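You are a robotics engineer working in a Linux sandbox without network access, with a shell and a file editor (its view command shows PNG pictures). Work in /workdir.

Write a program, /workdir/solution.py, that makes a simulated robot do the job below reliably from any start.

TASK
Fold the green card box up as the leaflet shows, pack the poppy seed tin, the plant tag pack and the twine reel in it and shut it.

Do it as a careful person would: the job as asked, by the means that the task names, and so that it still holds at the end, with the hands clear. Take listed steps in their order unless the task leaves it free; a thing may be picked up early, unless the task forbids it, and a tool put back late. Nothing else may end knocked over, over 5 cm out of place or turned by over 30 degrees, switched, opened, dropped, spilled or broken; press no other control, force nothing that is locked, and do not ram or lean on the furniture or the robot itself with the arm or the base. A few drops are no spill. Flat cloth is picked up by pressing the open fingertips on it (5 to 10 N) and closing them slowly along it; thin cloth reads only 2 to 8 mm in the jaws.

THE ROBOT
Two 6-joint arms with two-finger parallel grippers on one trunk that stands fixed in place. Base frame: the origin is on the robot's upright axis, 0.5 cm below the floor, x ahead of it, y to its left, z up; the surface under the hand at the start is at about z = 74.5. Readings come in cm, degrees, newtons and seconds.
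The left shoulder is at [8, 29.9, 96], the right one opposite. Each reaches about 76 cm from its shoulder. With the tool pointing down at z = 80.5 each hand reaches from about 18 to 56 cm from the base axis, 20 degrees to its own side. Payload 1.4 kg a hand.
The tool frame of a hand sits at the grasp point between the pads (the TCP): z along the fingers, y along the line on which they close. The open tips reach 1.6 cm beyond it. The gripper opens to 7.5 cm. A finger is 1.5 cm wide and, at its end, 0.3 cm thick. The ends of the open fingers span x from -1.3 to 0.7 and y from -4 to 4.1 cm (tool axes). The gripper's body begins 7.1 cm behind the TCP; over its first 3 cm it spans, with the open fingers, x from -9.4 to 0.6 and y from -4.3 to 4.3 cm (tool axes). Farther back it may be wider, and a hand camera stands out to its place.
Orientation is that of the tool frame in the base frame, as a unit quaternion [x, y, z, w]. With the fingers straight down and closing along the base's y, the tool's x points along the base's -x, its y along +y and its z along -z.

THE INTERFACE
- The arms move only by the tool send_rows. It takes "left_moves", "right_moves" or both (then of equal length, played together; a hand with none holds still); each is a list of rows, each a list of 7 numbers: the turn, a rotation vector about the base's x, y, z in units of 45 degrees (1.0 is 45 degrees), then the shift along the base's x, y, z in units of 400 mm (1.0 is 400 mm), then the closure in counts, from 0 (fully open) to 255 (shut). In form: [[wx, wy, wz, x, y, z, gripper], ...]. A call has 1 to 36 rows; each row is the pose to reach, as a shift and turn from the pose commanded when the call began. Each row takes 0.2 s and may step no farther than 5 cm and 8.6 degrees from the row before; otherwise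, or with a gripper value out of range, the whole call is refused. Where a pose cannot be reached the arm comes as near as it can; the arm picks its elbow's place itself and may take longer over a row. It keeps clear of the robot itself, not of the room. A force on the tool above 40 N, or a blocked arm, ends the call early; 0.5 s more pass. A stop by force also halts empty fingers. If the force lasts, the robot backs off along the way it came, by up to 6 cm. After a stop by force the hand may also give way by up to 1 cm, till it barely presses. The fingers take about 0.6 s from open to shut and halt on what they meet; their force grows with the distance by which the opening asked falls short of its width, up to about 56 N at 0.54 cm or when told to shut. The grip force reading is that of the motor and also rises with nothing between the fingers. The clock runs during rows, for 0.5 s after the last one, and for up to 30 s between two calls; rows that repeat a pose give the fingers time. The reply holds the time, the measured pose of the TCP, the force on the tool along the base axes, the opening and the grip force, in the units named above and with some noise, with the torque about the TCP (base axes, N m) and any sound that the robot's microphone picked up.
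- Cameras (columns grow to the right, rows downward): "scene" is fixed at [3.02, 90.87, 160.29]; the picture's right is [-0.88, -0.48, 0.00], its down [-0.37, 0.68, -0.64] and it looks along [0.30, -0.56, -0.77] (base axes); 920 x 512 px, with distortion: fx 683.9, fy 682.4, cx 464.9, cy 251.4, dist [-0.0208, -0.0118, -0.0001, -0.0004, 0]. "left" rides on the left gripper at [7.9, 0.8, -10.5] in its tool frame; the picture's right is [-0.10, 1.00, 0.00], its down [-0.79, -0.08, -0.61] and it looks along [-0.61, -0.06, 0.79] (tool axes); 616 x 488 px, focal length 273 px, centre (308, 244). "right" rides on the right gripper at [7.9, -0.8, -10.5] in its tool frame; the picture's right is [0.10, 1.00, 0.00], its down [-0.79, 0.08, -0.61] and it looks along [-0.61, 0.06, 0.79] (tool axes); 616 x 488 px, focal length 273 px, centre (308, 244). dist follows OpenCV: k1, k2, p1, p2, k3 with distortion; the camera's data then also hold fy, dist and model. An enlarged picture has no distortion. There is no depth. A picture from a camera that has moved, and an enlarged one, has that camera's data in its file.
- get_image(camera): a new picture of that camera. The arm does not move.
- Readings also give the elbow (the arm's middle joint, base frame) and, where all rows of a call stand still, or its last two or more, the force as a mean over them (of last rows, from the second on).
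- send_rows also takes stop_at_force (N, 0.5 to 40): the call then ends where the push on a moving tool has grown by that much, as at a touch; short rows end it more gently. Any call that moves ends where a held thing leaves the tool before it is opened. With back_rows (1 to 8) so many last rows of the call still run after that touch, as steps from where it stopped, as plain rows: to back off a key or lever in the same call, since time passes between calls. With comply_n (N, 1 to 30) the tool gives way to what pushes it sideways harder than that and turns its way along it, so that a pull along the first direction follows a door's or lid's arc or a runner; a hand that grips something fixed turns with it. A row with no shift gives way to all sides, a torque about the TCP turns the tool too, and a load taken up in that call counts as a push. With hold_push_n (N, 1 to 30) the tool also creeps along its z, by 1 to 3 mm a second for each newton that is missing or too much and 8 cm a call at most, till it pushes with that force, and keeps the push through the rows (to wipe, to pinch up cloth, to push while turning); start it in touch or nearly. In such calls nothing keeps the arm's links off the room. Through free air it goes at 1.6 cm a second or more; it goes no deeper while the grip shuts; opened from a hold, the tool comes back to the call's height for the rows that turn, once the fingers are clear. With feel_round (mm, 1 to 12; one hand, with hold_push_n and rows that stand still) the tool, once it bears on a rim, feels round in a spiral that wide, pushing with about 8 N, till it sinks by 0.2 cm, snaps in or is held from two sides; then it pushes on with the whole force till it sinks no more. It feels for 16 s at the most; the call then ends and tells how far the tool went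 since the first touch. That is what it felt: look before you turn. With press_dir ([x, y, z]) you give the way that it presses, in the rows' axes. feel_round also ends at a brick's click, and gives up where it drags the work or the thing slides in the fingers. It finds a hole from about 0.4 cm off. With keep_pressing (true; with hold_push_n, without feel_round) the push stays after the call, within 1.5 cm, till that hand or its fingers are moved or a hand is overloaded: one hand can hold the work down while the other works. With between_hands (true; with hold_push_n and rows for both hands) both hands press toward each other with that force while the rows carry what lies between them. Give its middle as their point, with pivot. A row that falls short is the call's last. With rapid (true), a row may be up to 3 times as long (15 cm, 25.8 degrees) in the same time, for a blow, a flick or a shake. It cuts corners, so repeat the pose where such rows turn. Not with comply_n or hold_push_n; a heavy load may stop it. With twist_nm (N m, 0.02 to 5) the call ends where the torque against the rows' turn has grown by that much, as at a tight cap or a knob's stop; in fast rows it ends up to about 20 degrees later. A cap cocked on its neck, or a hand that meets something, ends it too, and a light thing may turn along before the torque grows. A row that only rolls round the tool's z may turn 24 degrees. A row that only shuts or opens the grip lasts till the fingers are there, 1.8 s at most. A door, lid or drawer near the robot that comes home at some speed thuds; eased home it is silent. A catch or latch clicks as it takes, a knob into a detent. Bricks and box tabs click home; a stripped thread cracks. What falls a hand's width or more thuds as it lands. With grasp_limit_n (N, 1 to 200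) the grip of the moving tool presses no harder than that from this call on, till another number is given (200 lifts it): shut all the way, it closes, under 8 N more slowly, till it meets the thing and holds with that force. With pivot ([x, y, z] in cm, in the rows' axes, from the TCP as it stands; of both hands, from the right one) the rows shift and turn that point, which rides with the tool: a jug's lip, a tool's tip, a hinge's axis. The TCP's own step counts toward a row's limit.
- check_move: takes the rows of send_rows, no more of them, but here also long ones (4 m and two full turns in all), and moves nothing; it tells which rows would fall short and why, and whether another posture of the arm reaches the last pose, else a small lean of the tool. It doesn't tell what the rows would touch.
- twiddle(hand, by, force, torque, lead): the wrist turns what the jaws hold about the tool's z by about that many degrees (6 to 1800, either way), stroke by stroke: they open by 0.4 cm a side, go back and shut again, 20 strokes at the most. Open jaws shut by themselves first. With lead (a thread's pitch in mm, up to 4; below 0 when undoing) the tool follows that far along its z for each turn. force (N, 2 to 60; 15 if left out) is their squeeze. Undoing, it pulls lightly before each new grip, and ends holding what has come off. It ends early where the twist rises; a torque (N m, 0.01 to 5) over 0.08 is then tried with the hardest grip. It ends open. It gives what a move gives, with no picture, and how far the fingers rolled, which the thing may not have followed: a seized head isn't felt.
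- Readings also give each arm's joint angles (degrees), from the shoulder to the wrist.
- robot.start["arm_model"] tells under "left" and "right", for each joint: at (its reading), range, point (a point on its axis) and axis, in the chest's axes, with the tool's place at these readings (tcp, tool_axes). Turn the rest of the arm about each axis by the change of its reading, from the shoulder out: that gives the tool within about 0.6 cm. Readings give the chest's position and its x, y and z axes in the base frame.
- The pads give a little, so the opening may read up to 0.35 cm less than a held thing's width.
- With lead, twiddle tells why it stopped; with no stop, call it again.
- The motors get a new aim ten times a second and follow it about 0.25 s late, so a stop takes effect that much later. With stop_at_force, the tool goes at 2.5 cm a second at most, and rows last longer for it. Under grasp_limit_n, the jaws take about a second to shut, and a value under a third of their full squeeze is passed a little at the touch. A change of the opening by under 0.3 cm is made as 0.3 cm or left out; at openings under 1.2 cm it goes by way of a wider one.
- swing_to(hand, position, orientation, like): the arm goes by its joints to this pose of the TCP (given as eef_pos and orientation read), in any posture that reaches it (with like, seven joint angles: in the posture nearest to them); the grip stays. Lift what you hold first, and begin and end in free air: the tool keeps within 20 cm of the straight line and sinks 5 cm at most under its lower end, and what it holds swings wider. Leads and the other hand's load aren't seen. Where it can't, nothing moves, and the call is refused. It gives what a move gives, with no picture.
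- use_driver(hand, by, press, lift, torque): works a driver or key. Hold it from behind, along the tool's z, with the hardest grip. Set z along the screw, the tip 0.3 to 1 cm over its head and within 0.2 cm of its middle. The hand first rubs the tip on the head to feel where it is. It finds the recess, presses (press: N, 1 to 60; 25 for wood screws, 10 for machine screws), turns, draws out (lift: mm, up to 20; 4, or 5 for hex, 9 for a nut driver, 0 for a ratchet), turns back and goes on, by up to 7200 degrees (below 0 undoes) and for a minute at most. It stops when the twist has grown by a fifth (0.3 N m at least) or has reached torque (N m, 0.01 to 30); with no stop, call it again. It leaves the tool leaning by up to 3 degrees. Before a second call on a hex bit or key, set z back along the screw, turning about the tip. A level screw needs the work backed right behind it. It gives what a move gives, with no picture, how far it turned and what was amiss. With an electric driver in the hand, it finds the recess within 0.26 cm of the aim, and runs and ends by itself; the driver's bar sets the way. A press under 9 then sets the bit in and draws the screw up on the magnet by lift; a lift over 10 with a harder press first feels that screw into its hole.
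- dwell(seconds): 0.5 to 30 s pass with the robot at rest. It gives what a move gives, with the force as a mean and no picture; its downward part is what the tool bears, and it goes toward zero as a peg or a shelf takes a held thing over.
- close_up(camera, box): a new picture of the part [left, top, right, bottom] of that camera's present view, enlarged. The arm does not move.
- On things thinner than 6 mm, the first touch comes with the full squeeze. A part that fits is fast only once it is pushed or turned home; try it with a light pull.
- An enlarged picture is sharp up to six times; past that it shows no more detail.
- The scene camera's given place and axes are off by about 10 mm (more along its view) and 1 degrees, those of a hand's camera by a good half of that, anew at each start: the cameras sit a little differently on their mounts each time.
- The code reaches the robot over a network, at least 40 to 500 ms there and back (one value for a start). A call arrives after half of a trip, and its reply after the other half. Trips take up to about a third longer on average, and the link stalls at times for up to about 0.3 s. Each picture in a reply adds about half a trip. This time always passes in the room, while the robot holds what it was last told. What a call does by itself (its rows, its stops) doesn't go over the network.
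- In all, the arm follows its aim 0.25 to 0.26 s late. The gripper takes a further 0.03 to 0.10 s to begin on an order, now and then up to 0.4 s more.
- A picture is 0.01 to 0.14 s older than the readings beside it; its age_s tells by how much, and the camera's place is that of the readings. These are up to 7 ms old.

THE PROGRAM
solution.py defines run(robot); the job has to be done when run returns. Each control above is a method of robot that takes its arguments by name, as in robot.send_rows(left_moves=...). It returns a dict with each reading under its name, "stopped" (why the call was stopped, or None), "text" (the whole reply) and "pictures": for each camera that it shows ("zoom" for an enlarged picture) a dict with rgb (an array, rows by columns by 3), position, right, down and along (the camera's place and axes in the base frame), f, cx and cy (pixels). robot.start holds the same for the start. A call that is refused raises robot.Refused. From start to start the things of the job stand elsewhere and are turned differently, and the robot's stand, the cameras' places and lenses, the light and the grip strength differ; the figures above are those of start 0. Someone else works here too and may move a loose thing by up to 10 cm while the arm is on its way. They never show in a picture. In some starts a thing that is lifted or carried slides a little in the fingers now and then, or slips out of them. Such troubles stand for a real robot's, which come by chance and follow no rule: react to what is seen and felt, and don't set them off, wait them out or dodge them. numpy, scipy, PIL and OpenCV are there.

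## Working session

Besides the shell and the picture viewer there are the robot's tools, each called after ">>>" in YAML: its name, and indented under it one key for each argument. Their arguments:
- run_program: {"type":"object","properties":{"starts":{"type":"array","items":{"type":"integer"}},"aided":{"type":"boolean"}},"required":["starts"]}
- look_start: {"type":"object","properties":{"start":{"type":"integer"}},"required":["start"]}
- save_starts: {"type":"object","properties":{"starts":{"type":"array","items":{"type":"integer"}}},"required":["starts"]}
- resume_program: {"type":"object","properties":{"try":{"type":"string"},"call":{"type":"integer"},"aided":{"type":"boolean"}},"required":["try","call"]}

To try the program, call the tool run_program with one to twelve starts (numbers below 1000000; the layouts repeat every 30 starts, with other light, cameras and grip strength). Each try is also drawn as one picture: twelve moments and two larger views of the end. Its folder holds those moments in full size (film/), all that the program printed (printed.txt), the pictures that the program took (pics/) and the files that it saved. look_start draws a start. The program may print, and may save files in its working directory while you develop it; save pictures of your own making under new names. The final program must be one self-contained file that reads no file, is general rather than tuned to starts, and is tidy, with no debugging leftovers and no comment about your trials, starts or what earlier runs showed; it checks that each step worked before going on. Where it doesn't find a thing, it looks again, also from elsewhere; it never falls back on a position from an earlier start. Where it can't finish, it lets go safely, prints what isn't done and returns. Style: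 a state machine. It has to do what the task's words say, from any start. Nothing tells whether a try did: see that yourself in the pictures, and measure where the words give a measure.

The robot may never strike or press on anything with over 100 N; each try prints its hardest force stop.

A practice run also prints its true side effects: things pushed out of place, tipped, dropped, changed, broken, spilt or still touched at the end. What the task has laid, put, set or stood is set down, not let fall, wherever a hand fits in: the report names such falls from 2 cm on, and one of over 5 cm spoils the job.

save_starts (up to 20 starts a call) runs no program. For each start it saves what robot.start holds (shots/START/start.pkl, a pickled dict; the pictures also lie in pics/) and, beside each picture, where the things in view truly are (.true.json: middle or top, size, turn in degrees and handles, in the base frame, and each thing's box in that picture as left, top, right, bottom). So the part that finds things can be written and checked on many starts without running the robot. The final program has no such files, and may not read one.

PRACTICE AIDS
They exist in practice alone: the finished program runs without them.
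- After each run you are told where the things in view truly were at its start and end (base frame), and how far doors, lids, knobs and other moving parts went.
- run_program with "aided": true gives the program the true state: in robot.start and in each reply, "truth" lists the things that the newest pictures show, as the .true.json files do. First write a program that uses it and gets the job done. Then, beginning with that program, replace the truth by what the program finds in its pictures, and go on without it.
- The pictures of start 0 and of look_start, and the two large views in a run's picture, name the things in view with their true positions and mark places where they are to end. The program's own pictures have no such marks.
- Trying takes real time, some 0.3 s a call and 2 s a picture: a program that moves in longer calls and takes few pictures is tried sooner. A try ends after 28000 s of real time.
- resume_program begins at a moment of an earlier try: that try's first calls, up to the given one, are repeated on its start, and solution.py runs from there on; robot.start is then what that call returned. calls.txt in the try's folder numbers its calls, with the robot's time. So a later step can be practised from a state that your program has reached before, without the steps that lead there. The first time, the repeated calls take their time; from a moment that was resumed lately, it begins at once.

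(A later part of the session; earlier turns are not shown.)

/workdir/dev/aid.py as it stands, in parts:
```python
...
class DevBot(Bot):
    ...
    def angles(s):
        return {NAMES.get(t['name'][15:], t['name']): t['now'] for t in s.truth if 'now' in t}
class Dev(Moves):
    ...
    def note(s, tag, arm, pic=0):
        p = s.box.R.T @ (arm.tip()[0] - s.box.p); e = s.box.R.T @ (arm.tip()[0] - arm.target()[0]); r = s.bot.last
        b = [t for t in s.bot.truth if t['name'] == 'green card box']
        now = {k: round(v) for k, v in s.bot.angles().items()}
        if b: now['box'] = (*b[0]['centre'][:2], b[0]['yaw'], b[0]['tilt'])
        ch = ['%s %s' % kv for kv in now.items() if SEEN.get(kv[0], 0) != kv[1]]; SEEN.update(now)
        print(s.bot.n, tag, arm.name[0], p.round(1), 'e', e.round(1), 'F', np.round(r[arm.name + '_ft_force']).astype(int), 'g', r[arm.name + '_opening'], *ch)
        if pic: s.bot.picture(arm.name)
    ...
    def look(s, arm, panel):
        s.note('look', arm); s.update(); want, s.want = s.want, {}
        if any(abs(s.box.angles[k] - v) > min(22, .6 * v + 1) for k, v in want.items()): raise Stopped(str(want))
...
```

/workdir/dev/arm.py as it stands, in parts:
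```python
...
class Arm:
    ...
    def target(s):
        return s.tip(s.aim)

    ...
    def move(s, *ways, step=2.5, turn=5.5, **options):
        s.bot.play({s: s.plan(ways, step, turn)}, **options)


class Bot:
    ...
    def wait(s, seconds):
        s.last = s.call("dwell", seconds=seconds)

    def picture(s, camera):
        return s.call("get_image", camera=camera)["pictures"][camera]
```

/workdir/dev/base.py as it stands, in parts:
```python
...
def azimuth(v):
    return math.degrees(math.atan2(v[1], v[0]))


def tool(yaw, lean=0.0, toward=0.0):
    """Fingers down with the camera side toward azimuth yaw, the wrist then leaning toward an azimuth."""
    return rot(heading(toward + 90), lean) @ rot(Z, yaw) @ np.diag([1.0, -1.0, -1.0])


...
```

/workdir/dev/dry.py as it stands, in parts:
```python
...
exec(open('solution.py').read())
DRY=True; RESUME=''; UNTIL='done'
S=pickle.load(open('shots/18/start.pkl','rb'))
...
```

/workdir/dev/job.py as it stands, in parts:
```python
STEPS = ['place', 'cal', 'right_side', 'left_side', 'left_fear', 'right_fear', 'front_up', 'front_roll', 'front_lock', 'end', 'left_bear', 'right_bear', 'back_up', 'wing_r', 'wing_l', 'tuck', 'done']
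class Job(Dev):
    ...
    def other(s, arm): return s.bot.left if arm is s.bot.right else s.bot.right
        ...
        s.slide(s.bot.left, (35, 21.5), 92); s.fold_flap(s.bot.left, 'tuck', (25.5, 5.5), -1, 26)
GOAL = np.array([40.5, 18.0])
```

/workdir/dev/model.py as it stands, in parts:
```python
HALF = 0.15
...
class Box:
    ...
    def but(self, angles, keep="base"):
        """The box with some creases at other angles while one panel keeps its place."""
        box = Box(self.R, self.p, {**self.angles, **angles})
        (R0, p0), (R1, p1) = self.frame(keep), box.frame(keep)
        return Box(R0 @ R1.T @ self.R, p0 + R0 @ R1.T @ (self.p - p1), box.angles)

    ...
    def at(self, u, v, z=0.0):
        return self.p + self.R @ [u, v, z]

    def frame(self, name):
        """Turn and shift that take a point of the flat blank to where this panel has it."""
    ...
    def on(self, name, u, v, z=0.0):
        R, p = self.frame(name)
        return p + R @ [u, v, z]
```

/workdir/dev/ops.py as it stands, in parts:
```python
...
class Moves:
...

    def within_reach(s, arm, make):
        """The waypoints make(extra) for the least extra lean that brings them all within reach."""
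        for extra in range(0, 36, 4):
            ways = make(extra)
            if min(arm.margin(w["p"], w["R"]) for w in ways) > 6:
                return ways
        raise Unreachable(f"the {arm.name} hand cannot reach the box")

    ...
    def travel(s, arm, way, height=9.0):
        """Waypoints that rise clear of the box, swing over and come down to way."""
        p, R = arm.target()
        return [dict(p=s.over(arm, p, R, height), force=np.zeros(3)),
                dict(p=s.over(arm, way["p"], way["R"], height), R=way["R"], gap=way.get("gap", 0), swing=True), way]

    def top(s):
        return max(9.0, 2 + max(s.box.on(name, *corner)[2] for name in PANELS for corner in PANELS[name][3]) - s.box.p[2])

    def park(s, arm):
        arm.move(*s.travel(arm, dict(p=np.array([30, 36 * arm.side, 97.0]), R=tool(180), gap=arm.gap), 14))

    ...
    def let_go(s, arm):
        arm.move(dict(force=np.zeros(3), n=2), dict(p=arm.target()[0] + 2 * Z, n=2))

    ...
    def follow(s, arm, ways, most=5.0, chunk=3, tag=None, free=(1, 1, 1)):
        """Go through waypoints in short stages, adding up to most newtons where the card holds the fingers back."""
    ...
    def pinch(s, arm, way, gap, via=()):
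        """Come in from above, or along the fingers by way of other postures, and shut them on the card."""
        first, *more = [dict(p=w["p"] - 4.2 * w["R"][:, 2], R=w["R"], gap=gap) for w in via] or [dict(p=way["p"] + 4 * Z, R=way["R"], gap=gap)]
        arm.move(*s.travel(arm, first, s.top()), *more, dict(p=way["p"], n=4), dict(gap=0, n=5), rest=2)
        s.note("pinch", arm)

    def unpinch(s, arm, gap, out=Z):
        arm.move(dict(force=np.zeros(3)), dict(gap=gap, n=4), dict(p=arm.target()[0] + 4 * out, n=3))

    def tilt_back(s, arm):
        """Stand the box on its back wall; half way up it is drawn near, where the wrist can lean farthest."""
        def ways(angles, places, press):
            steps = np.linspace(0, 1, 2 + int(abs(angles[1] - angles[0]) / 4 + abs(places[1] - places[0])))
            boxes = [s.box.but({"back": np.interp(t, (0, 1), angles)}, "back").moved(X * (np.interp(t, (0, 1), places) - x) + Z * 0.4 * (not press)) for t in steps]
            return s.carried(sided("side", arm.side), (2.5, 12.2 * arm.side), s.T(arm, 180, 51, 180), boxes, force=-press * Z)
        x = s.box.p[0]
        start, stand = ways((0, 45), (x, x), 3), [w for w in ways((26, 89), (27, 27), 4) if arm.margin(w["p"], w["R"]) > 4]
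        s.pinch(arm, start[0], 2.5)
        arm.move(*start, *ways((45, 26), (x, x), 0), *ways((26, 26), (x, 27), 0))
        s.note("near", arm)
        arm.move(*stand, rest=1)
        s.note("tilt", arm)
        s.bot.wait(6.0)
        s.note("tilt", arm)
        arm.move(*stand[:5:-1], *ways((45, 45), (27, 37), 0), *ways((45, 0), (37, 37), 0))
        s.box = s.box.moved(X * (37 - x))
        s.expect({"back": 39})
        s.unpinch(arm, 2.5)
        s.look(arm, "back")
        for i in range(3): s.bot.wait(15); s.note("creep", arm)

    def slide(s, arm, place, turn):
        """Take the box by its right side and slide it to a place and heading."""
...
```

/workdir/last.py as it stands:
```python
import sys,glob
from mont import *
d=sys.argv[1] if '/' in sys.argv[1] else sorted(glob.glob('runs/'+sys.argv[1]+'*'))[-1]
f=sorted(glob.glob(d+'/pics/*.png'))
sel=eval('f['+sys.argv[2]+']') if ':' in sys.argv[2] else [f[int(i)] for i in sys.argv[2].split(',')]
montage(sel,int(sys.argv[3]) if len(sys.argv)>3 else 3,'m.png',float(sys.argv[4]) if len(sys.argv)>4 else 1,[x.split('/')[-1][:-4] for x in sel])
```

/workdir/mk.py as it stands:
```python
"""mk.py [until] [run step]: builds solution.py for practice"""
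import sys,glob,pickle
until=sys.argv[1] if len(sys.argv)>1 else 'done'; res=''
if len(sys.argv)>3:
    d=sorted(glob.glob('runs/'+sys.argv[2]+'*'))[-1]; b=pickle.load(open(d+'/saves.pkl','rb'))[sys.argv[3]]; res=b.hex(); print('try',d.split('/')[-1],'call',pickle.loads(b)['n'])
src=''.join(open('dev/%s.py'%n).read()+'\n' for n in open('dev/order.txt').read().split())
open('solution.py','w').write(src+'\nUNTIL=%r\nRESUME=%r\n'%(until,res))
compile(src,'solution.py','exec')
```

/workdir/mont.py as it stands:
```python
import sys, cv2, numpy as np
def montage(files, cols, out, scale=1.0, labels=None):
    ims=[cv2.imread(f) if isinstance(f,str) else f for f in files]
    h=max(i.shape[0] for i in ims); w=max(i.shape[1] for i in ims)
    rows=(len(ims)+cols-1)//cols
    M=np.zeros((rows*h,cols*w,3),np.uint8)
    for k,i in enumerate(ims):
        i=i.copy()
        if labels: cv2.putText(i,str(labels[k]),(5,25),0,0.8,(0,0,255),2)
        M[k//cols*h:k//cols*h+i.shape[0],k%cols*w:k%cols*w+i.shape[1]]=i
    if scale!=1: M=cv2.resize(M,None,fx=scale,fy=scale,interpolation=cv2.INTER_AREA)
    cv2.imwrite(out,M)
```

>>> resume_program:
  try: "052_start21"
  call: 168
  aided: true

```text
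start 21: the program ran to its end; ended at 350 s after 5 calls; force stops 0; side effects: swap box left side is still touched; picture: runs/053_start21/film.png
truly, at the start (base frame, cm): green card box middle [43.7, 16.5, 74.0], turned -91.0 degrees; poppy seed tin middle [30.1, -10.3, 75.3], turned -90.0 degrees; green card box inside top [43.9, 16.5, 74.2], turned -91.0 degrees; plant tag pack middle [38.7, -10.3, 75.1], turned -86.0 degrees; twine reel middle [47.2, -10.2, 75.2], turned -90.0 degrees; green card box wall top middle [32.0, 16.7, 74.0], turned to -0.0 degrees (shut 90.0, open 0.0); green card box inner wall middle [29.4, 16.7, 74.0], turned to 0.0 degrees (shut 90.0, open 0.0); green card box front wall middle [34.7, 16.7, 74.0], turned to -0.0 degrees (shut 90.0, open 0.0); green card box right front ear middle [34.3, 4.7, 74.0], turned to -0.0 degrees (shut 90.0, open 0.0); green card box right side middle [43.6, 4.5, 74.0], turned to 0.0 degrees (shut 90.0, open 0.0); green card box left front ear middle [34.7, 28.7, 74.0], turned to -0.0 degrees (shut 90.0, open 0.0); goods tray middle [38.7, -10.3, 74.4], turned -90.0 degrees; green card box left side middle [43.9, 28.6, 74.0], turned to 0.0 degrees (shut 90.0, open 0.0); green card box back wall middle [52.8, 16.4, 74.0], turned to -0.0 degrees (shut 90.0, open 0.0); green card box right back ear middle [52.6, 4.4, 74.0], turned to 0.0 degrees (shut 90.0, open 0.0); green card box left back ear middle [52.9, 28.4, 74.0], turned to 0.0 degrees (shut 90.0, open 0.0)
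truly, at the end (base frame, cm): green card box middle [28.0, 13.1, 77.3], turned -89.0 degrees; poppy seed tin middle [30.1, -10.3, 75.3], turned -90.0 degrees; plant tag pack middle [38.7, -10.3, 75.1], turned -86.0 degrees; twine reel middle [47.2, -10.2, 75.2], turned -90.0 degrees; green card box left side middle [28.7, 22.8, 79.5], turned to 89.3 degrees (shut 90.0, open 0.0); green card box left back ear middle [35.0, 20.4, 76.7], turned to 80.5 degrees (shut 90.0, open 0.0); green card box inner wall middle [23.5, 13.0, 81.9], turned to 88.4 degrees (shut 90.0, open 0.0); green card box wall top middle [24.1, 13.0, 84.2], turned to 90.7 degrees (shut 90.0, open 0.0); green card box front wall middle [22.9, 13.0, 82.2], turned to 89.4 degrees (shut 90.0, open 0.0); green card box back wall middle [36.4, 13.3, 74.4], turned to 20.1 degrees (shut 90.0, open 0.0); green card box left lid wing middle [44.9, 24.5, 74.2], turned to 0.5 degrees (shut 90.0, open 0.0); green card box right back ear middle [35.2, 6.2, 76.7], turned to 81.7 degrees (shut 90.0, open 0.0); green card box lid middle [44.9, 13.5, 74.2], turned to 3.2 degrees (shut 90.0, open 0.0); green card box right side middle [29.2, 3.5, 79.4], turned to 89.2 degrees (shut 90.0, open 0.0); moisture meter middle [20.8, -63.1, 90.9], turned 90.0 degrees; green card box lid flap middle [53.0, 13.7, 74.1], turned to 0.2 degrees (shut 90.0, open 0.0)
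truly, parts that move: green card box wall top turns from 90 (shut) to 0 (open) degrees: -0 at the start, -0 to 93.7 on the way, 90.7 at the end; green card box inner wall turns from 90 (shut) to 0 (open) degrees: 0 at the start, 0 to 88.4 on the way, 88.4 at the end; green card box front wall turns from 90 (shut) to 0 (open) degrees: -0 at the start, -0 to 89.4 on the way, 89.4 at the end; green card box right front ear turns from 90 (shut) to 0 (open) degrees: -0 at the start, -0 to 89.6 on the way, 89.6 at the end; green card box right side turns from 90 (shut) to 0 (open) degrees: 0 at the start, 0 to 89.7 on the way, 89.2 at the end; green card box left front ear turns from 90 (shut) to 0 (open) degrees: -0 at the start, -0 to -0 on the way, -0 at the end; green card box left side turns from 90 (shut) to 0 (open) degrees: 0 at the start, 0 to 90.4 on the way, 89.3 at the end; green card box back wall turns from 90 (shut) to 0 (open) degrees: -0 at the start, -0 to 20.1 on the way, 20.1 at the end
== back_up 168 t 328.8
171 pinch l [1.7 9.9 1.7] e [-0.8  0.2 -0.8] F [0 0 2] g 0.22 side+ 90 bear+ 81 inner 86 top 94 front 89 bear- 82 fear- 90 side- 90 box (37.4, 13.4, -89.0, 1)
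172 near l [-7.1  9.6  4.4] e [ 0.1 -0.1 -0.2] F [ 3  1 -1] g 0.22 side+ 89 bear+ 80 inner 88 top 91 back 20 lid 3 side- 89 box (28.1, 13.1, -89.0, 24)
FAIL back_up Stopped("row 1 (row 1: the arm would meet the robot's body; short by 2.3 cm and 4.0 degrees)")
```

```bash
cd /workdir && python3 - <<'EOF'
s=open('dev/ops.py').read()
s=s.replace("ways((0, 45), (x, x), 3), [w for w in ways((26, 89), (27, 27), 4)","ways((0, 52), (x, x), 3), [w for w in ways((32, 89), (28.5, 28.5), 4)").replace("*ways((45, 26), (x, x), 0), *ways((26, 26), (x, 27), 0)","*ways((52, 28), (x, x), 0), *ways((28, 32), (x, 28.5), 0)").replace("*stand[:5:-1], *ways((45, 45), (27, 37), 0)","*stand[:3:-1], *ways((45, 45), (28.5, 37), 0)")
open('dev/ops.py','w').write(s)
EOF
python3 mk.py done 052 back_up; for y in 13 22; do python3 dev/dry.py 40.5 $y 0 back_up | head -1; done
```

```text
try 052_start21 call 168
back_up ikr 8.0 l.finger/side+ 0.0 ikl 4.3 -far -12.1 -q3 -158.1 l.cam/table 2.1
back_up ikr 4.3 l.finger/side+ 0.0 ikl 5.3 -far -13.4 -q3 -161.0 l.cam/table 2.1
```

>>> resume_program:
  try: "052_start21"
  call: 168
  aided: true

```text
start 21: the program ran to its end; ended at 546 s after 42 calls; force stops 0; side effects: none; picture: runs/054_start21/film.png
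truly, at the start (base frame, cm): green card box middle [43.7, 16.5, 74.0], turned -91.0 degrees; poppy seed tin middle [30.1, -10.3, 75.3], turned -90.0 degrees; green card box inside top [43.9, 16.5, 74.2], turned -91.0 degrees; plant tag pack middle [38.7, -10.3, 75.1], turned -86.0 degrees; twine reel middle [47.2, -10.2, 75.2], turned -90.0 degrees; green card box wall top middle [32.0, 16.7, 74.0], turned to -0.0 degrees (shut 90.0, open 0.0); green card box inner wall middle [29.4, 16.7, 74.0], turned to 0.0 degrees (shut 90.0, open 0.0); green card box front wall middle [34.7, 16.7, 74.0], turned to -0.0 degrees (shut 90.0, open 0.0); green card box right front ear middle [34.3, 4.7, 74.0], turned to -0.0 degrees (shut 90.0, open 0.0); green card box right side middle [43.6, 4.5, 74.0], turned to 0.0 degrees (shut 90.0, open 0.0); green card box left front ear middle [34.7, 28.7, 74.0], turned to -0.0 degrees (shut 90.0, open 0.0); goods tray middle [38.7, -10.3, 74.4], turned -90.0 degrees; green card box left side middle [43.9, 28.6, 74.0], turned to 0.0 degrees (shut 90.0, open 0.0); green card box back wall middle [52.8, 16.4, 74.0], turned to -0.0 degrees (shut 90.0, open 0.0); green card box right back ear middle [52.6, 4.4, 74.0], turned to 0.0 degrees (shut 90.0, open 0.0); green card box left back ear middle [52.9, 28.4, 74.0], turned to 0.0 degrees (shut 90.0, open 0.0)
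truly, at the end (base frame, cm): green card box middle [33.9, 21.5, 74.0], turned 2.0 degrees; poppy seed tin middle [30.1, -10.3, 75.3], turned -90.0 degrees; plant tag pack middle [38.7, -10.3, 75.1], turned -86.0 degrees; twine reel middle [47.2, -10.2, 75.2], turned -90.0 degrees; green card box lid flap middle [33.1, 41.4, 85.1], turned to 84.9 degrees (shut 90.0, open 0.0); green card box left lid wing middle [23.9, 36.1, 81.6], turned to 83.8 degrees (shut 90.0, open 0.0); green card box lid middle [33.2, 37.2, 80.0], turned to -0.2 degrees (shut 90.0, open 0.0); green card box right lid wing middle [42.6, 36.9, 81.6], turned to 84.2 degrees (shut 90.0, open 0.0); green card box left back ear middle [26.7, 27.7, 76.3], turned to 86.5 degrees (shut 90.0, open 0.0); green card box back wall middle [33.5, 30.1, 75.3], turned to 33.5 degrees (shut 90.0, open 0.0); green card box right back ear middle [40.6, 28.3, 76.4], turned to 85.0 degrees (shut 90.0, open 0.0); moisture meter middle [20.8, -63.1, 90.9], turned 90.0 degrees; green card box left side middle [24.3, 21.1, 76.4], turned to 90.8 degrees (shut 90.0, open 0.0); green card box right side middle [43.5, 21.9, 76.4], turned to 89.9 degrees (shut 90.0, open 0.0); green card box wall top middle [34.2, 15.1, 78.7], turned to 90.5 degrees (shut 90.0, open 0.0); green card box left front ear middle [27.5, 14.9, 76.3], turned to 89.6 degrees (shut 90.0, open 0.0)
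truly, parts that move: green card box wall top turns from 90 (shut) to 0 (open) degrees: -0 at the start, -0 to 93.7 on the way, 90.5 at the end; green card box inner wall turns from 90 (shut) to 0 (open) degrees: 0 at the start, 0 to 88.6 on the way, 88.6 at the end; green card box front wall turns from 90 (shut) to 0 (open) degrees: -0 at the start, -0 to 89.4 on the way, 89.4 at the end; green card box right front ear turns from 90 (shut) to 0 (open) degrees: -0 at the start, -0 to -0 on the way, -0 at the end; green card box right side turns from 90 (shut) to 0 (open) degrees: 0 at the start, 0 to 89.9 on the way, 89.9 at the end; green card box left front ear turns from 90 (shut) to 0 (open) degrees: -0 at the start, -0 to 89.6 on the way, 89.6 at the end; green card box left side turns from 90 (shut) to 0 (open) degrees: 0 at the start, 0 to 90.9 on the way, 90.8 at the end; green card box back wall turns from 90 (shut) to 0 (open) degrees: -0 at the start, -0 to 79.6 on the way, 33.5 at the end
 pinch l [1.8 9.8 1.8] e [-0.7  0.2 -0.7] F [0 0 1] g 0.22 side+ 90 bear+ 81 fear+ 90 inner 86 top 94 front 89 bear- 82 side- 90 box (37.4, 13.4, -89.0, 1)
172 near l [-5.1  9.6  4.7] e [ 0.1 -0.1 -0.1] F [ 4  0 -1] g 0.22 side+ 89 bear+ 82 inner 89 top 90 back 25 lid 4 side- 89 box (30.0, 13.0, -88.0, 30)
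173 tilt l [-1.   9.8  5.5] e [0.1 0.  1. ] F [-2  1  9] g 0.22 side+ 91 bear+ 89 back 80 lid 0 bear- 89 box (34.4, 13.2, -88.0, 80)
174 tilt l [-1.   9.8  5.5] e [0.1 0.1 1. ] F [-1  0  9] g 0.22
176 look l [3.  9.5 7.2] e [ 0.5 -0.1  0.3] F [ 0  1 -2] g 2.52 bear+ 87 back 36 bear- 84 box (35.9, 13.7, -89.0, 0)
177 creep l [2.8 9.1 6.8] e [ 0.1  0.  -0.1] F [ 0  1 -2] g 2.52
178 creep l [2.8 9.1 6.8] e [ 0.1  0.  -0.1] F [-1  1 -2] g 2.52
179 creep l [2.8 9.1 6.8] e [ 0.1  0.  -0.1] F [ 0  0 -3] g 2.52
== wing_r 179 t 416.3
180 pinch l [-0.4 -9.8  2.1] e [-0.4 -0.1 -0.5] F [2 0 2] g 0.22 side- 90 bear- 85 box (35.9, 13.6, -89.0, 0)
182 look l [  0.2 -10.    6.4] e [ 0.2 -0.3 -0.2] F [ 0  1 -2] g 2.5 box (34.8, 20.5, -132.0, 0)
183 pinch l [ 16.1 -10.8   7.9] e [-0.7  0.  -0.5] F [-1  0  0] g 0.2 wing- 29 lid 3 back 34 box (35.2, 21.0, -133.0, 4)
184 over l [17.  -7.3  7.9] e [ 0.2  0.5 -0.6] F [-3  1  1] g 0.2 wing- 143 lid 7 box (35.8, 20.0, -135.0, 8)
189 look l [14.1 -9.8 12.5] e [ 0.1 -0.3  0.1] F [ 2 -2  0] g 2.99 wing- 84 lid -1 box (33.7, 20.1, -132.0, 0)
== wing_l 189 t 455.6
190 pinch l [ -0.4 -10.    2. ] e [-0.4 -0.3 -0.6] F [ 0 -1  3] g 0.2 box (33.6, 19.8, -132.0, 0)
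192 look l [ -0.2 -10.    6.3] e [-0.2 -0.3 -0.2] F [ 0  0 -2] g 2.54 box (33.4, 20.9, -63.0, 0)
193 pinch l [16.6 10.9  7.2] e [-0.6  0.1 -0.7] F [-1  0  1] g 0.41 wing+ 22 lid 2 bear+ 86 back 33 box (33.4, 20.3, -62.0, 4)
194 over l [18.7 -1.1  7.6] e [-0.1 -0.3 -0.4] F [-3  2  1] g 0.22 wing+ 143 lid 5 box (34.1, 19.9, -86.0, 8)
199 look l [14.6  9.6 12. ] e [ 0.1  0.  -0.1] F [ 4  0 -1] g 3.02 wing+ 84 lid 0 box (32.5, 21.1, -77.0, 0)
== tuck 199 t 499.6
200 pinch l [-0.5 -9.8  2.2] e [-0.5 -0.1 -0.4] F [-1  0  2] g 0.22 box (32.4, 21.1, -77.0, 0)
202 look l [-0.1 -9.8  6.3] e [-0.1 -0.1 -0.3] F [ 1  0 -2] g 2.5 box (33.9, 22.0, 2.0, 0)
204 pinch l [21.5  5.9 10.4] e [-0.4  0.4 -0.4] F [-1 -1  2] g 0.43 tuck 24 lid 3 box (34.1, 21.9, 3.0, 3)
205 over l [21.5  5.7  1.8] e [-0.5  0.2 -1. ] F [-1  1  2] g 0.22 tuck 147 box (33.9, 22.4, 2.0, 32)
210 look l [18.1  5.4 14.1] e [-0.1 -0.1 -0.2] F [ 0  0 -2] g 3.01 tuck 85 lid 0 back 34 box (33.9, 21.5, 2.0, 0)
== done 210 t 546.2
```

View /workdir/runs/054_start21/film.png

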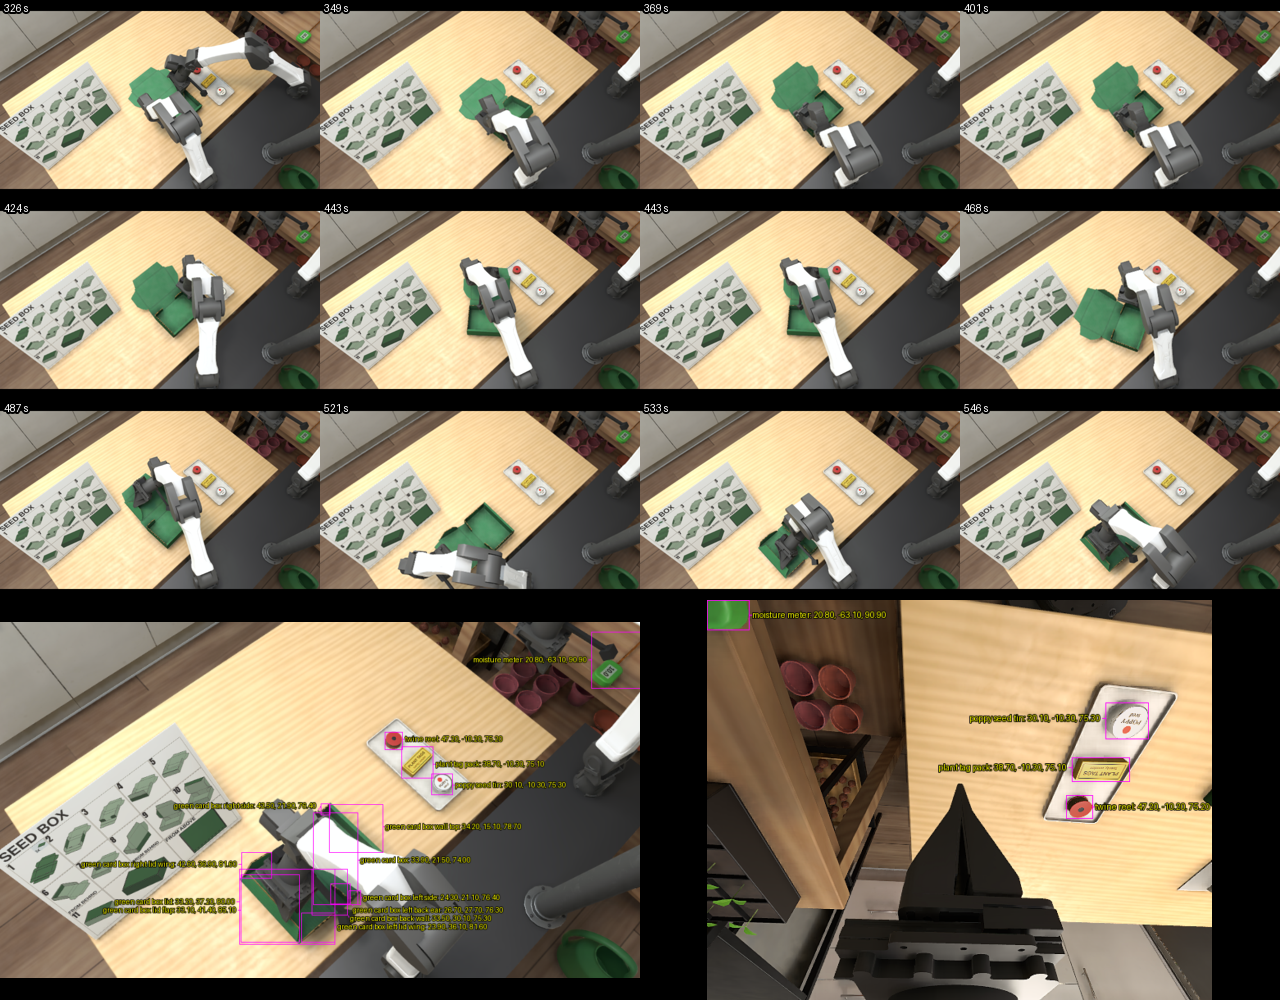

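```bash
cd /workdir && python3 - <<'EOF'
s=open('dev/ops.py').read()
s=s.replace('''        for i in range(3): s.bot.wait(15); s.note("creep", arm)\n''','')
s+='''
    def pack(s, arm, foot, width, across, slot):
        """Carry a thing from its foot point to a slot of the box; across is the heading of its width, None if it is round."""
        places = foot + 0.45 * Z, s.box.at(*slot, HALF + 0.45)

        def make(extra):
            homes = [azimuth([6 - p[0], 30 * arm.side - p[1]]) for p in places]
            yaws = homes if across is None else [across + 90 * arm.side, azimuth(s.box.R[:, 0]) + 90 * arm.side]
            return [dict(p=p + up * Z, R=tool(yaw, extra, yaw)) for up in (0, 7) for p, yaw in zip(places, yaws)]
        take, put, lifted, over = s.within_reach(arm, make, 46)
        arm.move(*s.travel(arm, dict(take, p=take["p"] + 2.5 * Z, gap=min(7.5, width + 2.5))), dict(take, n=4), rest=1)
        arm.move(dict(gap=0, n=3), rest=4, grasp_limit_n=12)
        s.note("grip", arm)
        arm.move(lifted, dict(over, swing=True), dict(put, p=put["p"] + 1.5 * Z, n=5), dict(put, force=-2 * Z, n=4), rest=1, step=1.5)
        s.note("put", arm)
        arm.move(dict(gap=width + 0.7, force=np.zeros(3), n=3), rest=2, grasp_limit_n=200)
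        arm.move(over)

    def shut(s, arm, v=4.5):
        holder = s.other(arm)
        way, = s.within_reach(holder, lambda e: [dict(p=s.box.at(-6.32, holder.side * 6.2, 2.9), R=s.T(holder, 90, 45 + e / 3, 90))])
        s.pinch(holder, way, 3.0)
        holder.move(dict(force=-6 * Z))
        spot = (20.3, v * arm.side)

        def way(back, lid, tuck=None, lean=0.0, gap=7.5):
            box = s.box.but({"back": back, "lid": lid, "tuck": tuck or s.box.angles["tuck"]})
            far = box.on("lid", *spot, -HALF - 0.28 * 0) if lid else box.on("lid", 23.71, spot[1]) + s.box.R @ [HALF, 0, -3.4]
            if tuck:
                span = s.box.R.T @ (far - box.on("tuck", 26.3, spot[1], -HALF))
                lean, gap = math.degrees(math.atan2(span[2], span[0])), np.linalg.norm(span)
            T = s.T(arm, 90, lean, 180)
            normal = box.frame("lid")[0][:, 2]
            return dict(p=far - T[:, 1] * np.sign(T[:, 1] @ s.box.R[:, 0]) * gap / 2, R=T, gap=gap, box=box, axes=box.frame("lid")[0], force=normal * 2.3 if lid else -s.box.R[:, 0] * back / 70)
        ways = [way(b, 0, lean=np.interp(b, [30, 70], [10, 0])) for b in np.linspace(s.box.angles["back"], 90, 12)] + [way(90, th) for th in np.arange(4, 41, 4.0)]
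        arm.move(*s.travel(arm, dict(ways[0], p=ways[0]["p"] + s.box.R[:, 0] * 1.5, force=np.zeros(3)), s.top()))
        s.follow(arm, ways[:12], 2, 4)
        s.note("up", arm)
        s.follow(arm, ways[12:], 2, 5)
        s.note("half", arm)
        s.bot.wait(3.0)
        s.unpinch(holder, 3.0, -holder.target()[1][:, 2])
        holder.move(dict(p=s.box.at(-5, -17, 7.5), R=s.T(holder, 110, 50, 110), gap=7.5))
        s.note("free", holder, 1)
        s.follow(arm, [way(90, th) for th in (44, 48, 52)], 2, 3)
        arm.move(dict(way(90, 55, 85), n=4), dict(way(90, 58, 106), n=4), rest=1)
        s.note("corner", arm); s.bot.picture(holder.name)
        for th in (64, 70, 76):
            s.follow(arm, [way(90, th + d, 106) for d in (-4, -2, 0)], 3, 3)
            s.note("down", arm); s.bot.picture(holder.name)
        arm.move(dict(way(90, 78, gap=6), n=5))
        s.follow(arm, [way(90, th, gap=6) for th in (81, 84, 87, 90)], 4, 2)
        s.note("home", arm)
        for f in (8, 16):
            arm.move(dict(force=-f * Z, n=2), rest=1)
            s.note("press", arm)
        s.bot.wait(6.0)
        s.let_go(arm)
        s.note("free", arm); s.bot.picture(holder.name)
        s.bot.wait(6.0)
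        s.note("free", arm)
'''
s=s.replace("def within_reach(s, arm, make):","def within_reach(s, arm, make, most=35):").replace("range(0, 36, 4)","range(0, most, 4)")
open('dev/ops.py','w').write(s)
s=open('dev/job.py').read()
s=s.replace("'tuck', 'done']","'tuck', 'done', 'goods', 'close', 'fin']")
s=s.replace("GOAL = np","""    def done(s):
        s.slide(s.bot.left, (37.5, 16.5), 0); s.park(s.bot.left)
    def goods(s):
        for name, slot in (('twine reel', (2.2, 4.8)), ('poppy seed tin', (2.2, -4.0)), ('plant tag pack', (-2.6, 0.6))):
            t = [t for t in s.bot.truth if t['name'] == name]
            t = t[0] if t else dict(centre=[{'t': 57, 'po': 41, 'pl': 49}[name[:1 + (name[0] == 'p')]], -2, 0], size=[3.5 if 'tag' in name else 5] * 2, yaw=-90, foot_top_z=[s.box.p[2] + .25, 0])
            foot = np.r_[t['centre'][:2], t['foot_top_z'][0]] + (0 if DRY else s.shift[1])
            s.pack(s.bot.right, foot, min(t['size'][:2]), t['yaw'] + 90 if 'tag' in name else None, slot)
        s.look(s.bot.right, None)
    def close(s):
        s.shut(s.bot.left)
GOAL = np""")
open('dev/job.py','w').write(s)
s=open('dev/dry.py').read().replace("UNTIL='done'","UNTIL='fin'"); open('dev/dry.py','w').write(s)
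s=open('mk.py').read().replace("else 'done'","else 'fin'"); open('mk.py','w').write(s)
EOF
python3 mk.py fin 054 done; python3 dev/dry.py 40.5 13 0 done
```

```text
try 054_start21 call 210
done ikl 11.2 -far 7.4 l.finger/side- 0.1
goods ikr 7.1 r.finger/goods -1.8 r.finger/wing- 0.1 r.cam/fear- 0.5 r.cam/front 0.5 r.cam/top 0.5 r.cam/inner 0.5 r.cam/side- 1.5 r.finger/top 0.1 r.finger/inner 0.1 r.finger/front 0.4
close ikr 6.3 r.cam/goods 1.7 r.finger/front 0.1 r.finger/top 0.1 r.finger/inner 0.0 r.finger/fear- 0.0 ikl 10.8 -far -8.2 l.finger/lid 0.0 l.finger/tuck 0.1 r.body/tuck 0.1 r.body/wing- 0.5 Lfinger/Rbody 2.4 ghost/real 2.3 r.body/lid 0.7 r.finger/tuck 0.1 ghost/ghost 2.3 Lfinger/Rfinger 2.8 l.finger/top 0.4 l.finger/inner 0.4
time 581
```

```bash
cd /workdir && sed -i 's/np.arange(4, 41, 4.0)\]$/np.arange(4, 33, 4.0)]/; s/for th in (44, 48, 52)\]/for th in (36, 40, 44, 48, 52)]/; s/(-2.6, 0.6)/(-2.3, 0.6)/' dev/ops.py dev/job.py && python3 mk.py fin 054 done; python3 dev/dry.py 40.5 13 0 close
```

```text
try 054_start21 call 210
close ikr 10.1 r.cam/goods 1.7 r.finger/front 0.1 r.finger/top 0.1 r.finger/inner 0.0 r.finger/fear- 0.0 ikl 10.8 -far -8.2 l.finger/lid 0.0 l.finger/tuck 0.1 r.body/tuck 0.1 r.body/wing- 0.6 Lfinger/Rbody 3.0 ghost/real 2.8 ghost/ghost 2.8 Lfinger/Rfinger 3.0 l.finger/top 0.4 l.finger/inner 0.4
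time 581
```

>>> resume_program:
  try: "054_start21"
  call: 210
  aided: true

```text
start 21: the program ran to its end; ended at 678 s after 51 calls; force stops 0; side effects: swap box lid is still touched; swap box flap is still touched; picture: runs/055_start21/film.png
truly, at the start (base frame, cm): green card box middle [43.7, 16.5, 74.0], turned -91.0 degrees; poppy seed tin middle [30.1, -10.3, 75.3], turned -90.0 degrees; green card box inside top [43.9, 16.5, 74.2], turned -91.0 degrees; plant tag pack middle [38.7, -10.3, 75.1], turned -86.0 degrees; twine reel middle [47.2, -10.2, 75.2], turned -90.0 degrees; green card box wall top middle [32.0, 16.7, 74.0], turned to -0.0 degrees (shut 90.0, open 0.0); green card box inner wall middle [29.4, 16.7, 74.0], turned to 0.0 degrees (shut 90.0, open 0.0); green card box front wall middle [34.7, 16.7, 74.0], turned to -0.0 degrees (shut 90.0, open 0.0); green card box right front ear middle [34.3, 4.7, 74.0], turned to -0.0 degrees (shut 90.0, open 0.0); green card box right side middle [43.6, 4.5, 74.0], turned to 0.0 degrees (shut 90.0, open 0.0); green card box left front ear middle [34.7, 28.7, 74.0], turned to -0.0 degrees (shut 90.0, open 0.0); goods tray middle [38.7, -10.3, 74.4], turned -90.0 degrees; green card box left side middle [43.9, 28.6, 74.0], turned to 0.0 degrees (shut 90.0, open 0.0); green card box back wall middle [52.8, 16.4, 74.0], turned to -0.0 degrees (shut 90.0, open 0.0); green card box right back ear middle [52.6, 4.4, 74.0], turned to 0.0 degrees (shut 90.0, open 0.0); green card box left back ear middle [52.9, 28.4, 74.0], turned to 0.0 degrees (shut 90.0, open 0.0)
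truly, at the end (base frame, cm): green card box middle [23.1, 16.1, 74.0], turned -85.0 degrees; poppy seed tin middle [27.4, 11.0, 75.2], turned -68.0 degrees; green card box inside top [23.3, 16.1, 74.2], turned -85.0 degrees; plant tag pack middle [21.9, 15.4, 75.0], turned -81.0 degrees; twine reel middle [26.0, 20.0, 75.1], turned -53.0 degrees; green card box left lid wing middle [31.4, 26.4, 82.5], turned to 82.9 degrees (shut 90.0, open 0.0); green card box lid middle [34.0, 17.2, 82.2], turned to 64.1 degrees (shut 90.0, open 0.0); green card box left back ear middle [29.1, 23.8, 76.4], turned to 82.0 degrees (shut 90.0, open 0.0); green card box lid flap middle [32.1, 17.0, 88.5], turned to 87.1 degrees (shut 90.0, open 0.0); green card box back wall middle [31.9, 17.0, 75.1], turned to 25.7 degrees (shut 90.0, open 0.0); green card box right lid wing middle [33.2, 7.6, 82.5], turned to 83.0 degrees (shut 90.0, open 0.0); green card box left side middle [22.2, 25.8, 76.4], turned to 89.1 degrees (shut 90.0, open 0.0); green card box right side middle [24.0, 6.5, 76.4], turned to 89.2 degrees (shut 90.0, open 0.0); green card box right back ear middle [30.4, 9.7, 76.4], turned to 82.1 degrees (shut 90.0, open 0.0); goods tray middle [39.0, -10.4, 74.4], turned -89.0 degrees; green card box wall top middle [16.8, 15.5, 78.7], turned to 89.4 degrees (shut 90.0, open 0.0)
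truly, parts that move: green card box wall top turns from 90 (shut) to 0 (open) degrees: -0 at the start, -0 to 93.7 on the way, 89.4 at the end; green card box inner wall turns from 90 (shut) to 0 (open) degrees: 0 at the start, 0 to 90.2 on the way, 89.7 at the end; green card box front wall turns from 90 (shut) to 0 (open) degrees: -0 at the start, -0 to 90.2 on the way, 89.4 at the end; green card box right front ear turns from 90 (shut) to 0 (open) degrees: -0 at the start, -0 to 89.6 on the way, 89.6 at the end; green card box right side turns from 90 (shut) to 0 (open) degrees: 0 at the start, 0 to 89.9 on the way, 89.2 at the end; green card box left front ear turns from 90 (shut) to 0 (open) degrees: -0 at the start, -0 to 89.7 on the way, 89.6 at the end; green card box left side turns from 90 (shut) to 0 (open) degrees: 0 at the start, 0 to 90.9 on the way, 89.1 at the end; green card box back wall turns from 90 (shut) to 0 (open) degrees: -0 at the start, -0 to 90.5 on the way, 25.7 at the end
== done 210 t 546.2
211 pinch l [-0.1 -9.4  2. ] e [-0.1  0.3 -0.5] F [-1  1  1] g 0.22 side- 90 bear- 85 inner 89 top 90 front 89 back 34 wing- 84 fear+ 90 bear+ 86 side+ 91 box (33.8, 21.4, 3.0, 0)
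213 look l [-0.1 -9.8  6.2] e [-0.1 -0.1 -0.3] F [ 0  0 -2] g 2.5 box (36.2, 16.9, -89.0, 0)
== goods 214 t 565.1
216 grip r [ 10.6 -27.4   0.5] e [-0.1 -0.2 -0.2] F [0 0 2] g 4.16 wing+ 84
217 put r [1.8 4.5 0.9] e [-0.4 -0.3  0.3] F [0 0 7] g 4.16 back 33 box (36.4, 17.1, -87.0, 0)
221 grip r [ -6.6 -27.4   0.3] e [-0.2 -0.3 -0.4] F [0 0 2] g 4.88 box (36.3, 17.2, -87.0, 0)
222 put r [ 1.8 -4.5  0.7] e [-0.4 -0.5  0.1] F [2 2 7] g 4.88
226 grip r [  2.1 -27.5   0.3] e [-0.2 -0.2 -0.4] F [1 1 3] g 3.56 box (36.4, 17.3, -87.0, 0)
227 put r [-2.6  0.3  0.8] e [-0.3 -0.3  0.2] F [1 2 7] g 3.56 box (36.3, 17.3, -87.0, 0)
229 look r [-2.1  0.5  7.1] e [ 0.2 -0.1 -0.5] F [-1  1 -1] g 4.45 box (36.1, 17.3, -87.0, 0)
== close 229 t 619.2
230 pinch r [-6.5 -6.4  2.4] e [-0.1 -0.2 -0.5] F [0 1 1] g 0.86 inner 90 front 90 back 32
235 up l [ 2.3  4.5 13.3] e [-0.8  0.  -0.4] F [ 4  0 -1] g 7.51 tuck 85 side- 89 lid 6 bear- 89 bear+ 90 side+ 90
237 half l [-1.6  4.6 12.3] e [ 0.1  0.1 -0. ] F [6 0 1] g 7.51 lid 26 bear- 90 box (35.9, 17.4, -86.0, 1)
240 free r [ -5.4 -17.4   7.1] e [-0.4 -0.4 -0.4] F [ 2  2 -1] g 7.51 tuck 86 lid 18 top 89 back 90 box (33.9, 17.0, -78.0, 0)
244 corner l [-3.7  4.8  8.8] e [-1.   0.3 -0.3] F [ 3 -1  3] g 4.03 lid 19 tuck 94 bear+ 89 back 78 bear- 89 box (26.9, 16.4, -83.0, 0)
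246 down l [-3.5  4.7  8.6] e [-0.3  0.2  0.4] F [ 2 -2  6] g 4.03 lid 26 tuck 97 back 75 bear- 88
248 down l [-3.9  4.6  7.3] e [-0.4  0.1  0.2] F [ 2 -1  4] g 4.03 lid 56 bear+ 88 tuck 94 back 57 bear- 87 box (26.8, 16.5, -84.0, 0)
251 down l [-2.9  4.7  6.7] e [0.7 0.2 0.7] F [-1  2 14] g 4.09 lid 69 bear+ 87 tuck 96 back 49 bear- 86
255 home l [-4.9  4.5  4.6] e [ 0.4 -0.  -0.2] F [2 1 6] g 6.01 bear+ 83 wing+ 83 lid 90 back 17 tuck 89 bear- 82 box (23.6, 16.2, -86.0, 13)
256 press l [-4.8  4.4  4.3] e [ 0.5 -0.1 -0.5] F [ 0  4 10] g 6.01 bear+ 81 lid 93 back 11 wing- 83 box (23.6, 16.2, -85.0, 11)
257 press l [-4.8  4.4  4.3] e [ 0.5 -0.1 -0.6] F [ 0  3 19] g 5.99 tuck 94
259 free l [-5.2  4.4  6.7] e [ 0.  -0.1 -0.1] F [ 0  0 -2] g 5.99 lid 64 bear+ 82 tuck 87 back 25 side+ 89 box (23.1, 16.1, -85.0, 0)
261 free l [-5.2  4.4  6.8] e [ 0.1 -0.1 -0.1] F [ 2  1 -2] g 5.99 back 26
== fin 261 t 678.2
```

```bash
cd /workdir && python3 - <<'EOF'
s=open('dev/ops.py').read()
a=s.index("        s.bot.wait(3.0)\n        s.unpinch(holder"); b=s.index("        arm.move(dict(way(90, 78, gap=6)")
s=s[:a]+'''        arm.move(dict(way(90, 35, 120), n=8), rest=1)
        s.follow(arm, [way(90, 37, 120)], 3, 1)
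        s.note("corner", arm)
        s.unpinch(holder, 3.0, -holder.target()[1][:, 2])
        holder.move(dict(p=s.box.at(-7, -19, 7.5), gap=7.5))
        s.note("free", holder, 1)
        for th in (49, 61, 70, 77):
            s.follow(arm, [way(90, th + d, 120) for d in (-6, -3, 0)], 3, 3, None, (0, 0, 1))
            s.note("down", arm); s.bot.picture(holder.name)
'''+s[b:]
s=s.replace("spot = (20.3, v","spot = (20.7, v").replace('box.on("tuck", 26.3','box.on("tuck", 26.5').replace("def shut(s, arm, v=4.5)","def shut(s, arm, v=4.0)")
s=s.replace('''box=box, axes=box.frame("lid")[0], force=normal * 2.3 if lid else -s.box.R[:, 0] * back / 70)''','''box=box, axes=tool(0) if lid > 33 else box.frame("lid")[0],
                        force=s.box.R @ [-0.7, 0, -2.3] if lid > 33 else normal * 2.3 if lid else -s.box.R[:, 0] * back / 70)''')
s=s.replace("arm.move(dict(way(90, 78, gap=6), n=5))","arm.move(*[way(90, 78 + 4 * t, lean=43 * (1 - t), gap=3.1 + 2.9 * t) for t in np.linspace(0, 1, 9)])\n        s.note('open', arm); s.bot.picture(holder.name)").replace("for th in (81, 84, 87, 90)], 4, 2)","for th in (84, 86, 88, 90)], 4, 2, None, (0, 0, 1))")
open('dev/ops.py','w').write(s)
EOF
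python3 mk.py fin 055 close; python3 dev/dry.py 40.5 13 0 close
```

```text
try 055_start21 call 229
close ikr 10.1 r.cam/goods 1.7 r.finger/front 0.1 r.finger/top 0.1 r.finger/inner 0.0 r.finger/fear- 0.0 ikl 10.2 -far -7.1 l.finger/lid 0.0 l.finger/tuck 0.0 r.body/tuck 0.1 r.body/wing- 0.6 ghost/real 2.0 Lfinger/Rbody 2.4 r.body/lid 1.3 ghost/ghost 2.0 Lfinger/Rfinger 2.6 l.g/plate 1.7 -q3 -159.9 l.arm/plate 2.2 l.finger/top 0.1 l.finger/inner 0.1 l.finger/front 0.1
time 579
```

>>> resume_program:
  try: "055_start21"
  call: 229
  aided: true

```text
start 21: the program ran to its end; ended at 681 s after 37 calls; force stops 0; side effects: swap box lid is still touched; swap box flap is still touched; picture: runs/056_start21/film.png
truly, at the start (base frame, cm): green card box middle [43.7, 16.5, 74.0], turned -91.0 degrees; poppy seed tin middle [30.1, -10.3, 75.3], turned -90.0 degrees; green card box inside top [43.9, 16.5, 74.2], turned -91.0 degrees; plant tag pack middle [38.7, -10.3, 75.1], turned -86.0 degrees; twine reel middle [47.2, -10.2, 75.2], turned -90.0 degrees; green card box wall top middle [32.0, 16.7, 74.0], turned to -0.0 degrees (shut 90.0, open 0.0); green card box inner wall middle [29.4, 16.7, 74.0], turned to 0.0 degrees (shut 90.0, open 0.0); green card box front wall middle [34.7, 16.7, 74.0], turned to -0.0 degrees (shut 90.0, open 0.0); green card box right front ear middle [34.3, 4.7, 74.0], turned to -0.0 degrees (shut 90.0, open 0.0); green card box right side middle [43.6, 4.5, 74.0], turned to 0.0 degrees (shut 90.0, open 0.0); green card box left front ear middle [34.7, 28.7, 74.0], turned to -0.0 degrees (shut 90.0, open 0.0); goods tray middle [38.7, -10.3, 74.4], turned -90.0 degrees; green card box left side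 middle [43.9, 28.6, 74.0], turned to 0.0 degrees (shut 90.0, open 0.0); green card box back wall middle [52.8, 16.4, 74.0], turned to -0.0 degrees (shut 90.0, open 0.0); green card box right back ear middle [52.6, 4.4, 74.0], turned to 0.0 degrees (shut 90.0, open 0.0); green card box left back ear middle [52.9, 28.4, 74.0], turned to 0.0 degrees (shut 90.0, open 0.0)
truly, at the end (base frame, cm): green card box middle [28.0, 16.9, 74.0], turned -85.0 degrees; green card box inside top [28.2, 16.9, 74.2], turned -85.0 degrees; plant tag pack middle [26.0, 16.7, 75.0], turned -88.0 degrees; twine reel middle [30.2, 20.7, 75.1], turned -56.0 degrees; green card box lid middle [34.7, 17.5, 83.8], turned to 52.3 degrees (shut 90.0, open 0.0); green card box left lid wing middle [32.2, 26.9, 83.4], turned to 78.2 degrees (shut 90.0, open 0.0); green card box lid flap middle [30.6, 17.1, 88.9], turned to 86.3 degrees (shut 90.0, open 0.0); green card box left back ear middle [33.8, 24.5, 76.4], turned to 87.1 degrees (shut 90.0, open 0.0); green card box back wall middle [35.8, 17.6, 76.1], turned to 59.6 degrees (shut 90.0, open 0.0); green card box left side middle [27.2, 26.6, 76.4], turned to 89.1 degrees (shut 90.0, open 0.0); green card box right lid wing middle [33.8, 8.0, 83.4], turned to 84.3 degrees (shut 90.0, open 0.0); green card box wall top middle [21.7, 16.4, 78.7], turned to 89.1 degrees (shut 90.0, open 0.0); green card box right side middle [28.8, 7.3, 76.4], turned to 89.1 degrees (shut 90.0, open 0.0); green card box right back ear middle [35.0, 10.5, 76.4], turned to 87.1 degrees (shut 90.0, open 0.0); green card box inner wall middle [22.0, 16.4, 76.4], turned to 90.0 degrees (shut 90.0, open 0.0); green card box front wall middle [21.3, 16.4, 76.4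], turned to 89.4 degrees (shut 90.0, open 0.0)
truly, parts that move: green card box wall top turns from 90 (shut) to 0 (open) degrees: -0 at the start, -0 to 90.5 on the way, 89.1 at the end; green card box inner wall turns from 90 (shut) to 0 (open) degrees: 0 at the start, 0 to 90.2 on the way, 90 at the end; green card box front wall turns from 90 (shut) to 0 (open) degrees: -0 at the start, -0 to 90.4 on the way, 89.4 at the end; green card box right front ear turns from 90 (shut) to 0 (open) degrees: -0 at the start, -0 to -0 on the way, -0 at the end; green card box right side turns from 90 (shut) to 0 (open) degrees: 0 at the start, 0 to 89.9 on the way, 89.1 at the end; green card box left front ear turns from 90 (shut) to 0 (open) degrees: -0 at the start, -0 to -0 on the way, -0 at the end; green card box left side turns from 90 (shut) to 0 (open) degrees: 0 at the start, 0 to 90.5 on the way, 89.1 at the end; green card box back wall turns from 90 (shut) to 0 (open) degrees: -0 at the start, -0 to 90.6 on the way, 59.6 at the end
== close 229 t 619.2
230 pinch r [-6.5 -6.4  2.4] e [-0.1 -0.2 -0.5] F [0 1 2] g 0.86 side- 90 inner 90 front 90 top 90 bear- 85 back 32 bear+ 86 wing- 84 lid -1 wing+ 84 box (36.1, 17.3, -87.0, 0)
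235 up l [ 2.3  4.  13.2] e [-0.8  0.  -0.4] F [ 5 -1 -1] g 7.51 tuck 85 lid 6 side- 89 bear- 89 bear+ 90 back 88
237 half l [-1.7  4.  12.8] e [0.2 0.  0.1] F [5 0 0] g 7.51 lid 25 bear- 90 back 91 box (35.8, 17.5, -86.0, 1)
240 corner l [ 2.2  4.3 12.8] e [2.6 0.3 0.7] F [8 4 3] g 3.49 tuck 118 lid 9 box (35.3, 17.5, -85.0, 0)
242 free r [ -6.7 -19.1   7.3] e [ 0.3 -0.1 -0.2] F [ 3  1 -2] g 7.49 tuck 120 lid 7 back 90 top 89 front 89 box (33.8, 16.9, -85.0, 0)
TEXT 244 ['stopped in row 4 (left hand): left']
246 down l [-0.8  3.6 11.1] e [ 1.  -0.4  0.6] F [3 0 4] g 3.13 tuck 132 lid 20 side+ 90 box (32.9, 16.9, -86.0, 0)
249 down l [-2.3  3.6  9.4] e [ 0.5 -0.4  0.8] F [2 0 5] g 3.13 tuck 136 lid 36 box (32.7, 16.9, -86.0, 0)
252 down l [-2.2  3.5  8.1] e [ 1.1 -0.5  1. ] F [1 1 9] g 3.13 lid 42 tuck 131 wing+ 83
255 down l [-2.1  3.7  7.5] e [ 1.4 -0.3  1.6] F [ 2  0 12] g 3.28 wing+ 78 tuck 86 side+ 89 back 91 box (32.0, 17.0, -84.0, 0)
257 open l [-1.6  3.5  7.6] e [ 4.  -0.5  1.5] F [ 0  0 10] g 6.05 lid 40 bear+ 89 back 78 box (32.1, 17.0, -84.0, 0)
260 home l [-0.5  3.5  6.6] e [ 5.2 -0.5  1.7] F [ 2  2 16] g 6.1 lid 64 bear+ 87 back 57 bear- 87 box (32.0, 17.0, -84.0, 0)
261 press l [-0.4  3.5  6.6] e [ 5.2 -0.5  1.7] F [ 1  4 19] g 6.1
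262 press l [-0.7  3.6  6.2] e [ 4.9 -0.4  1.3] F [ 1  4 25] g 6.1 lid 65 back 56 box (32.0, 16.9, -84.0, 0)
264 free l [-3.7  3.5  7.5] e [ 2.  -0.5  0.7] F [2 1 0] g 6.07 lid 54 back 58 box (28.1, 16.9, -85.0, 0)
266 free l [-3.9  3.5  7.6] e [ 1.8 -0.5  0.8] F [2 1 2] g 6.07 lid 52 back 60 box (28.0, 16.9, -85.0, 0)
== fin 266 t 681.4
```

```bash
cd /workdir && python3 last.py 056 0:6 3 0.8
```

```text
(no output)
```

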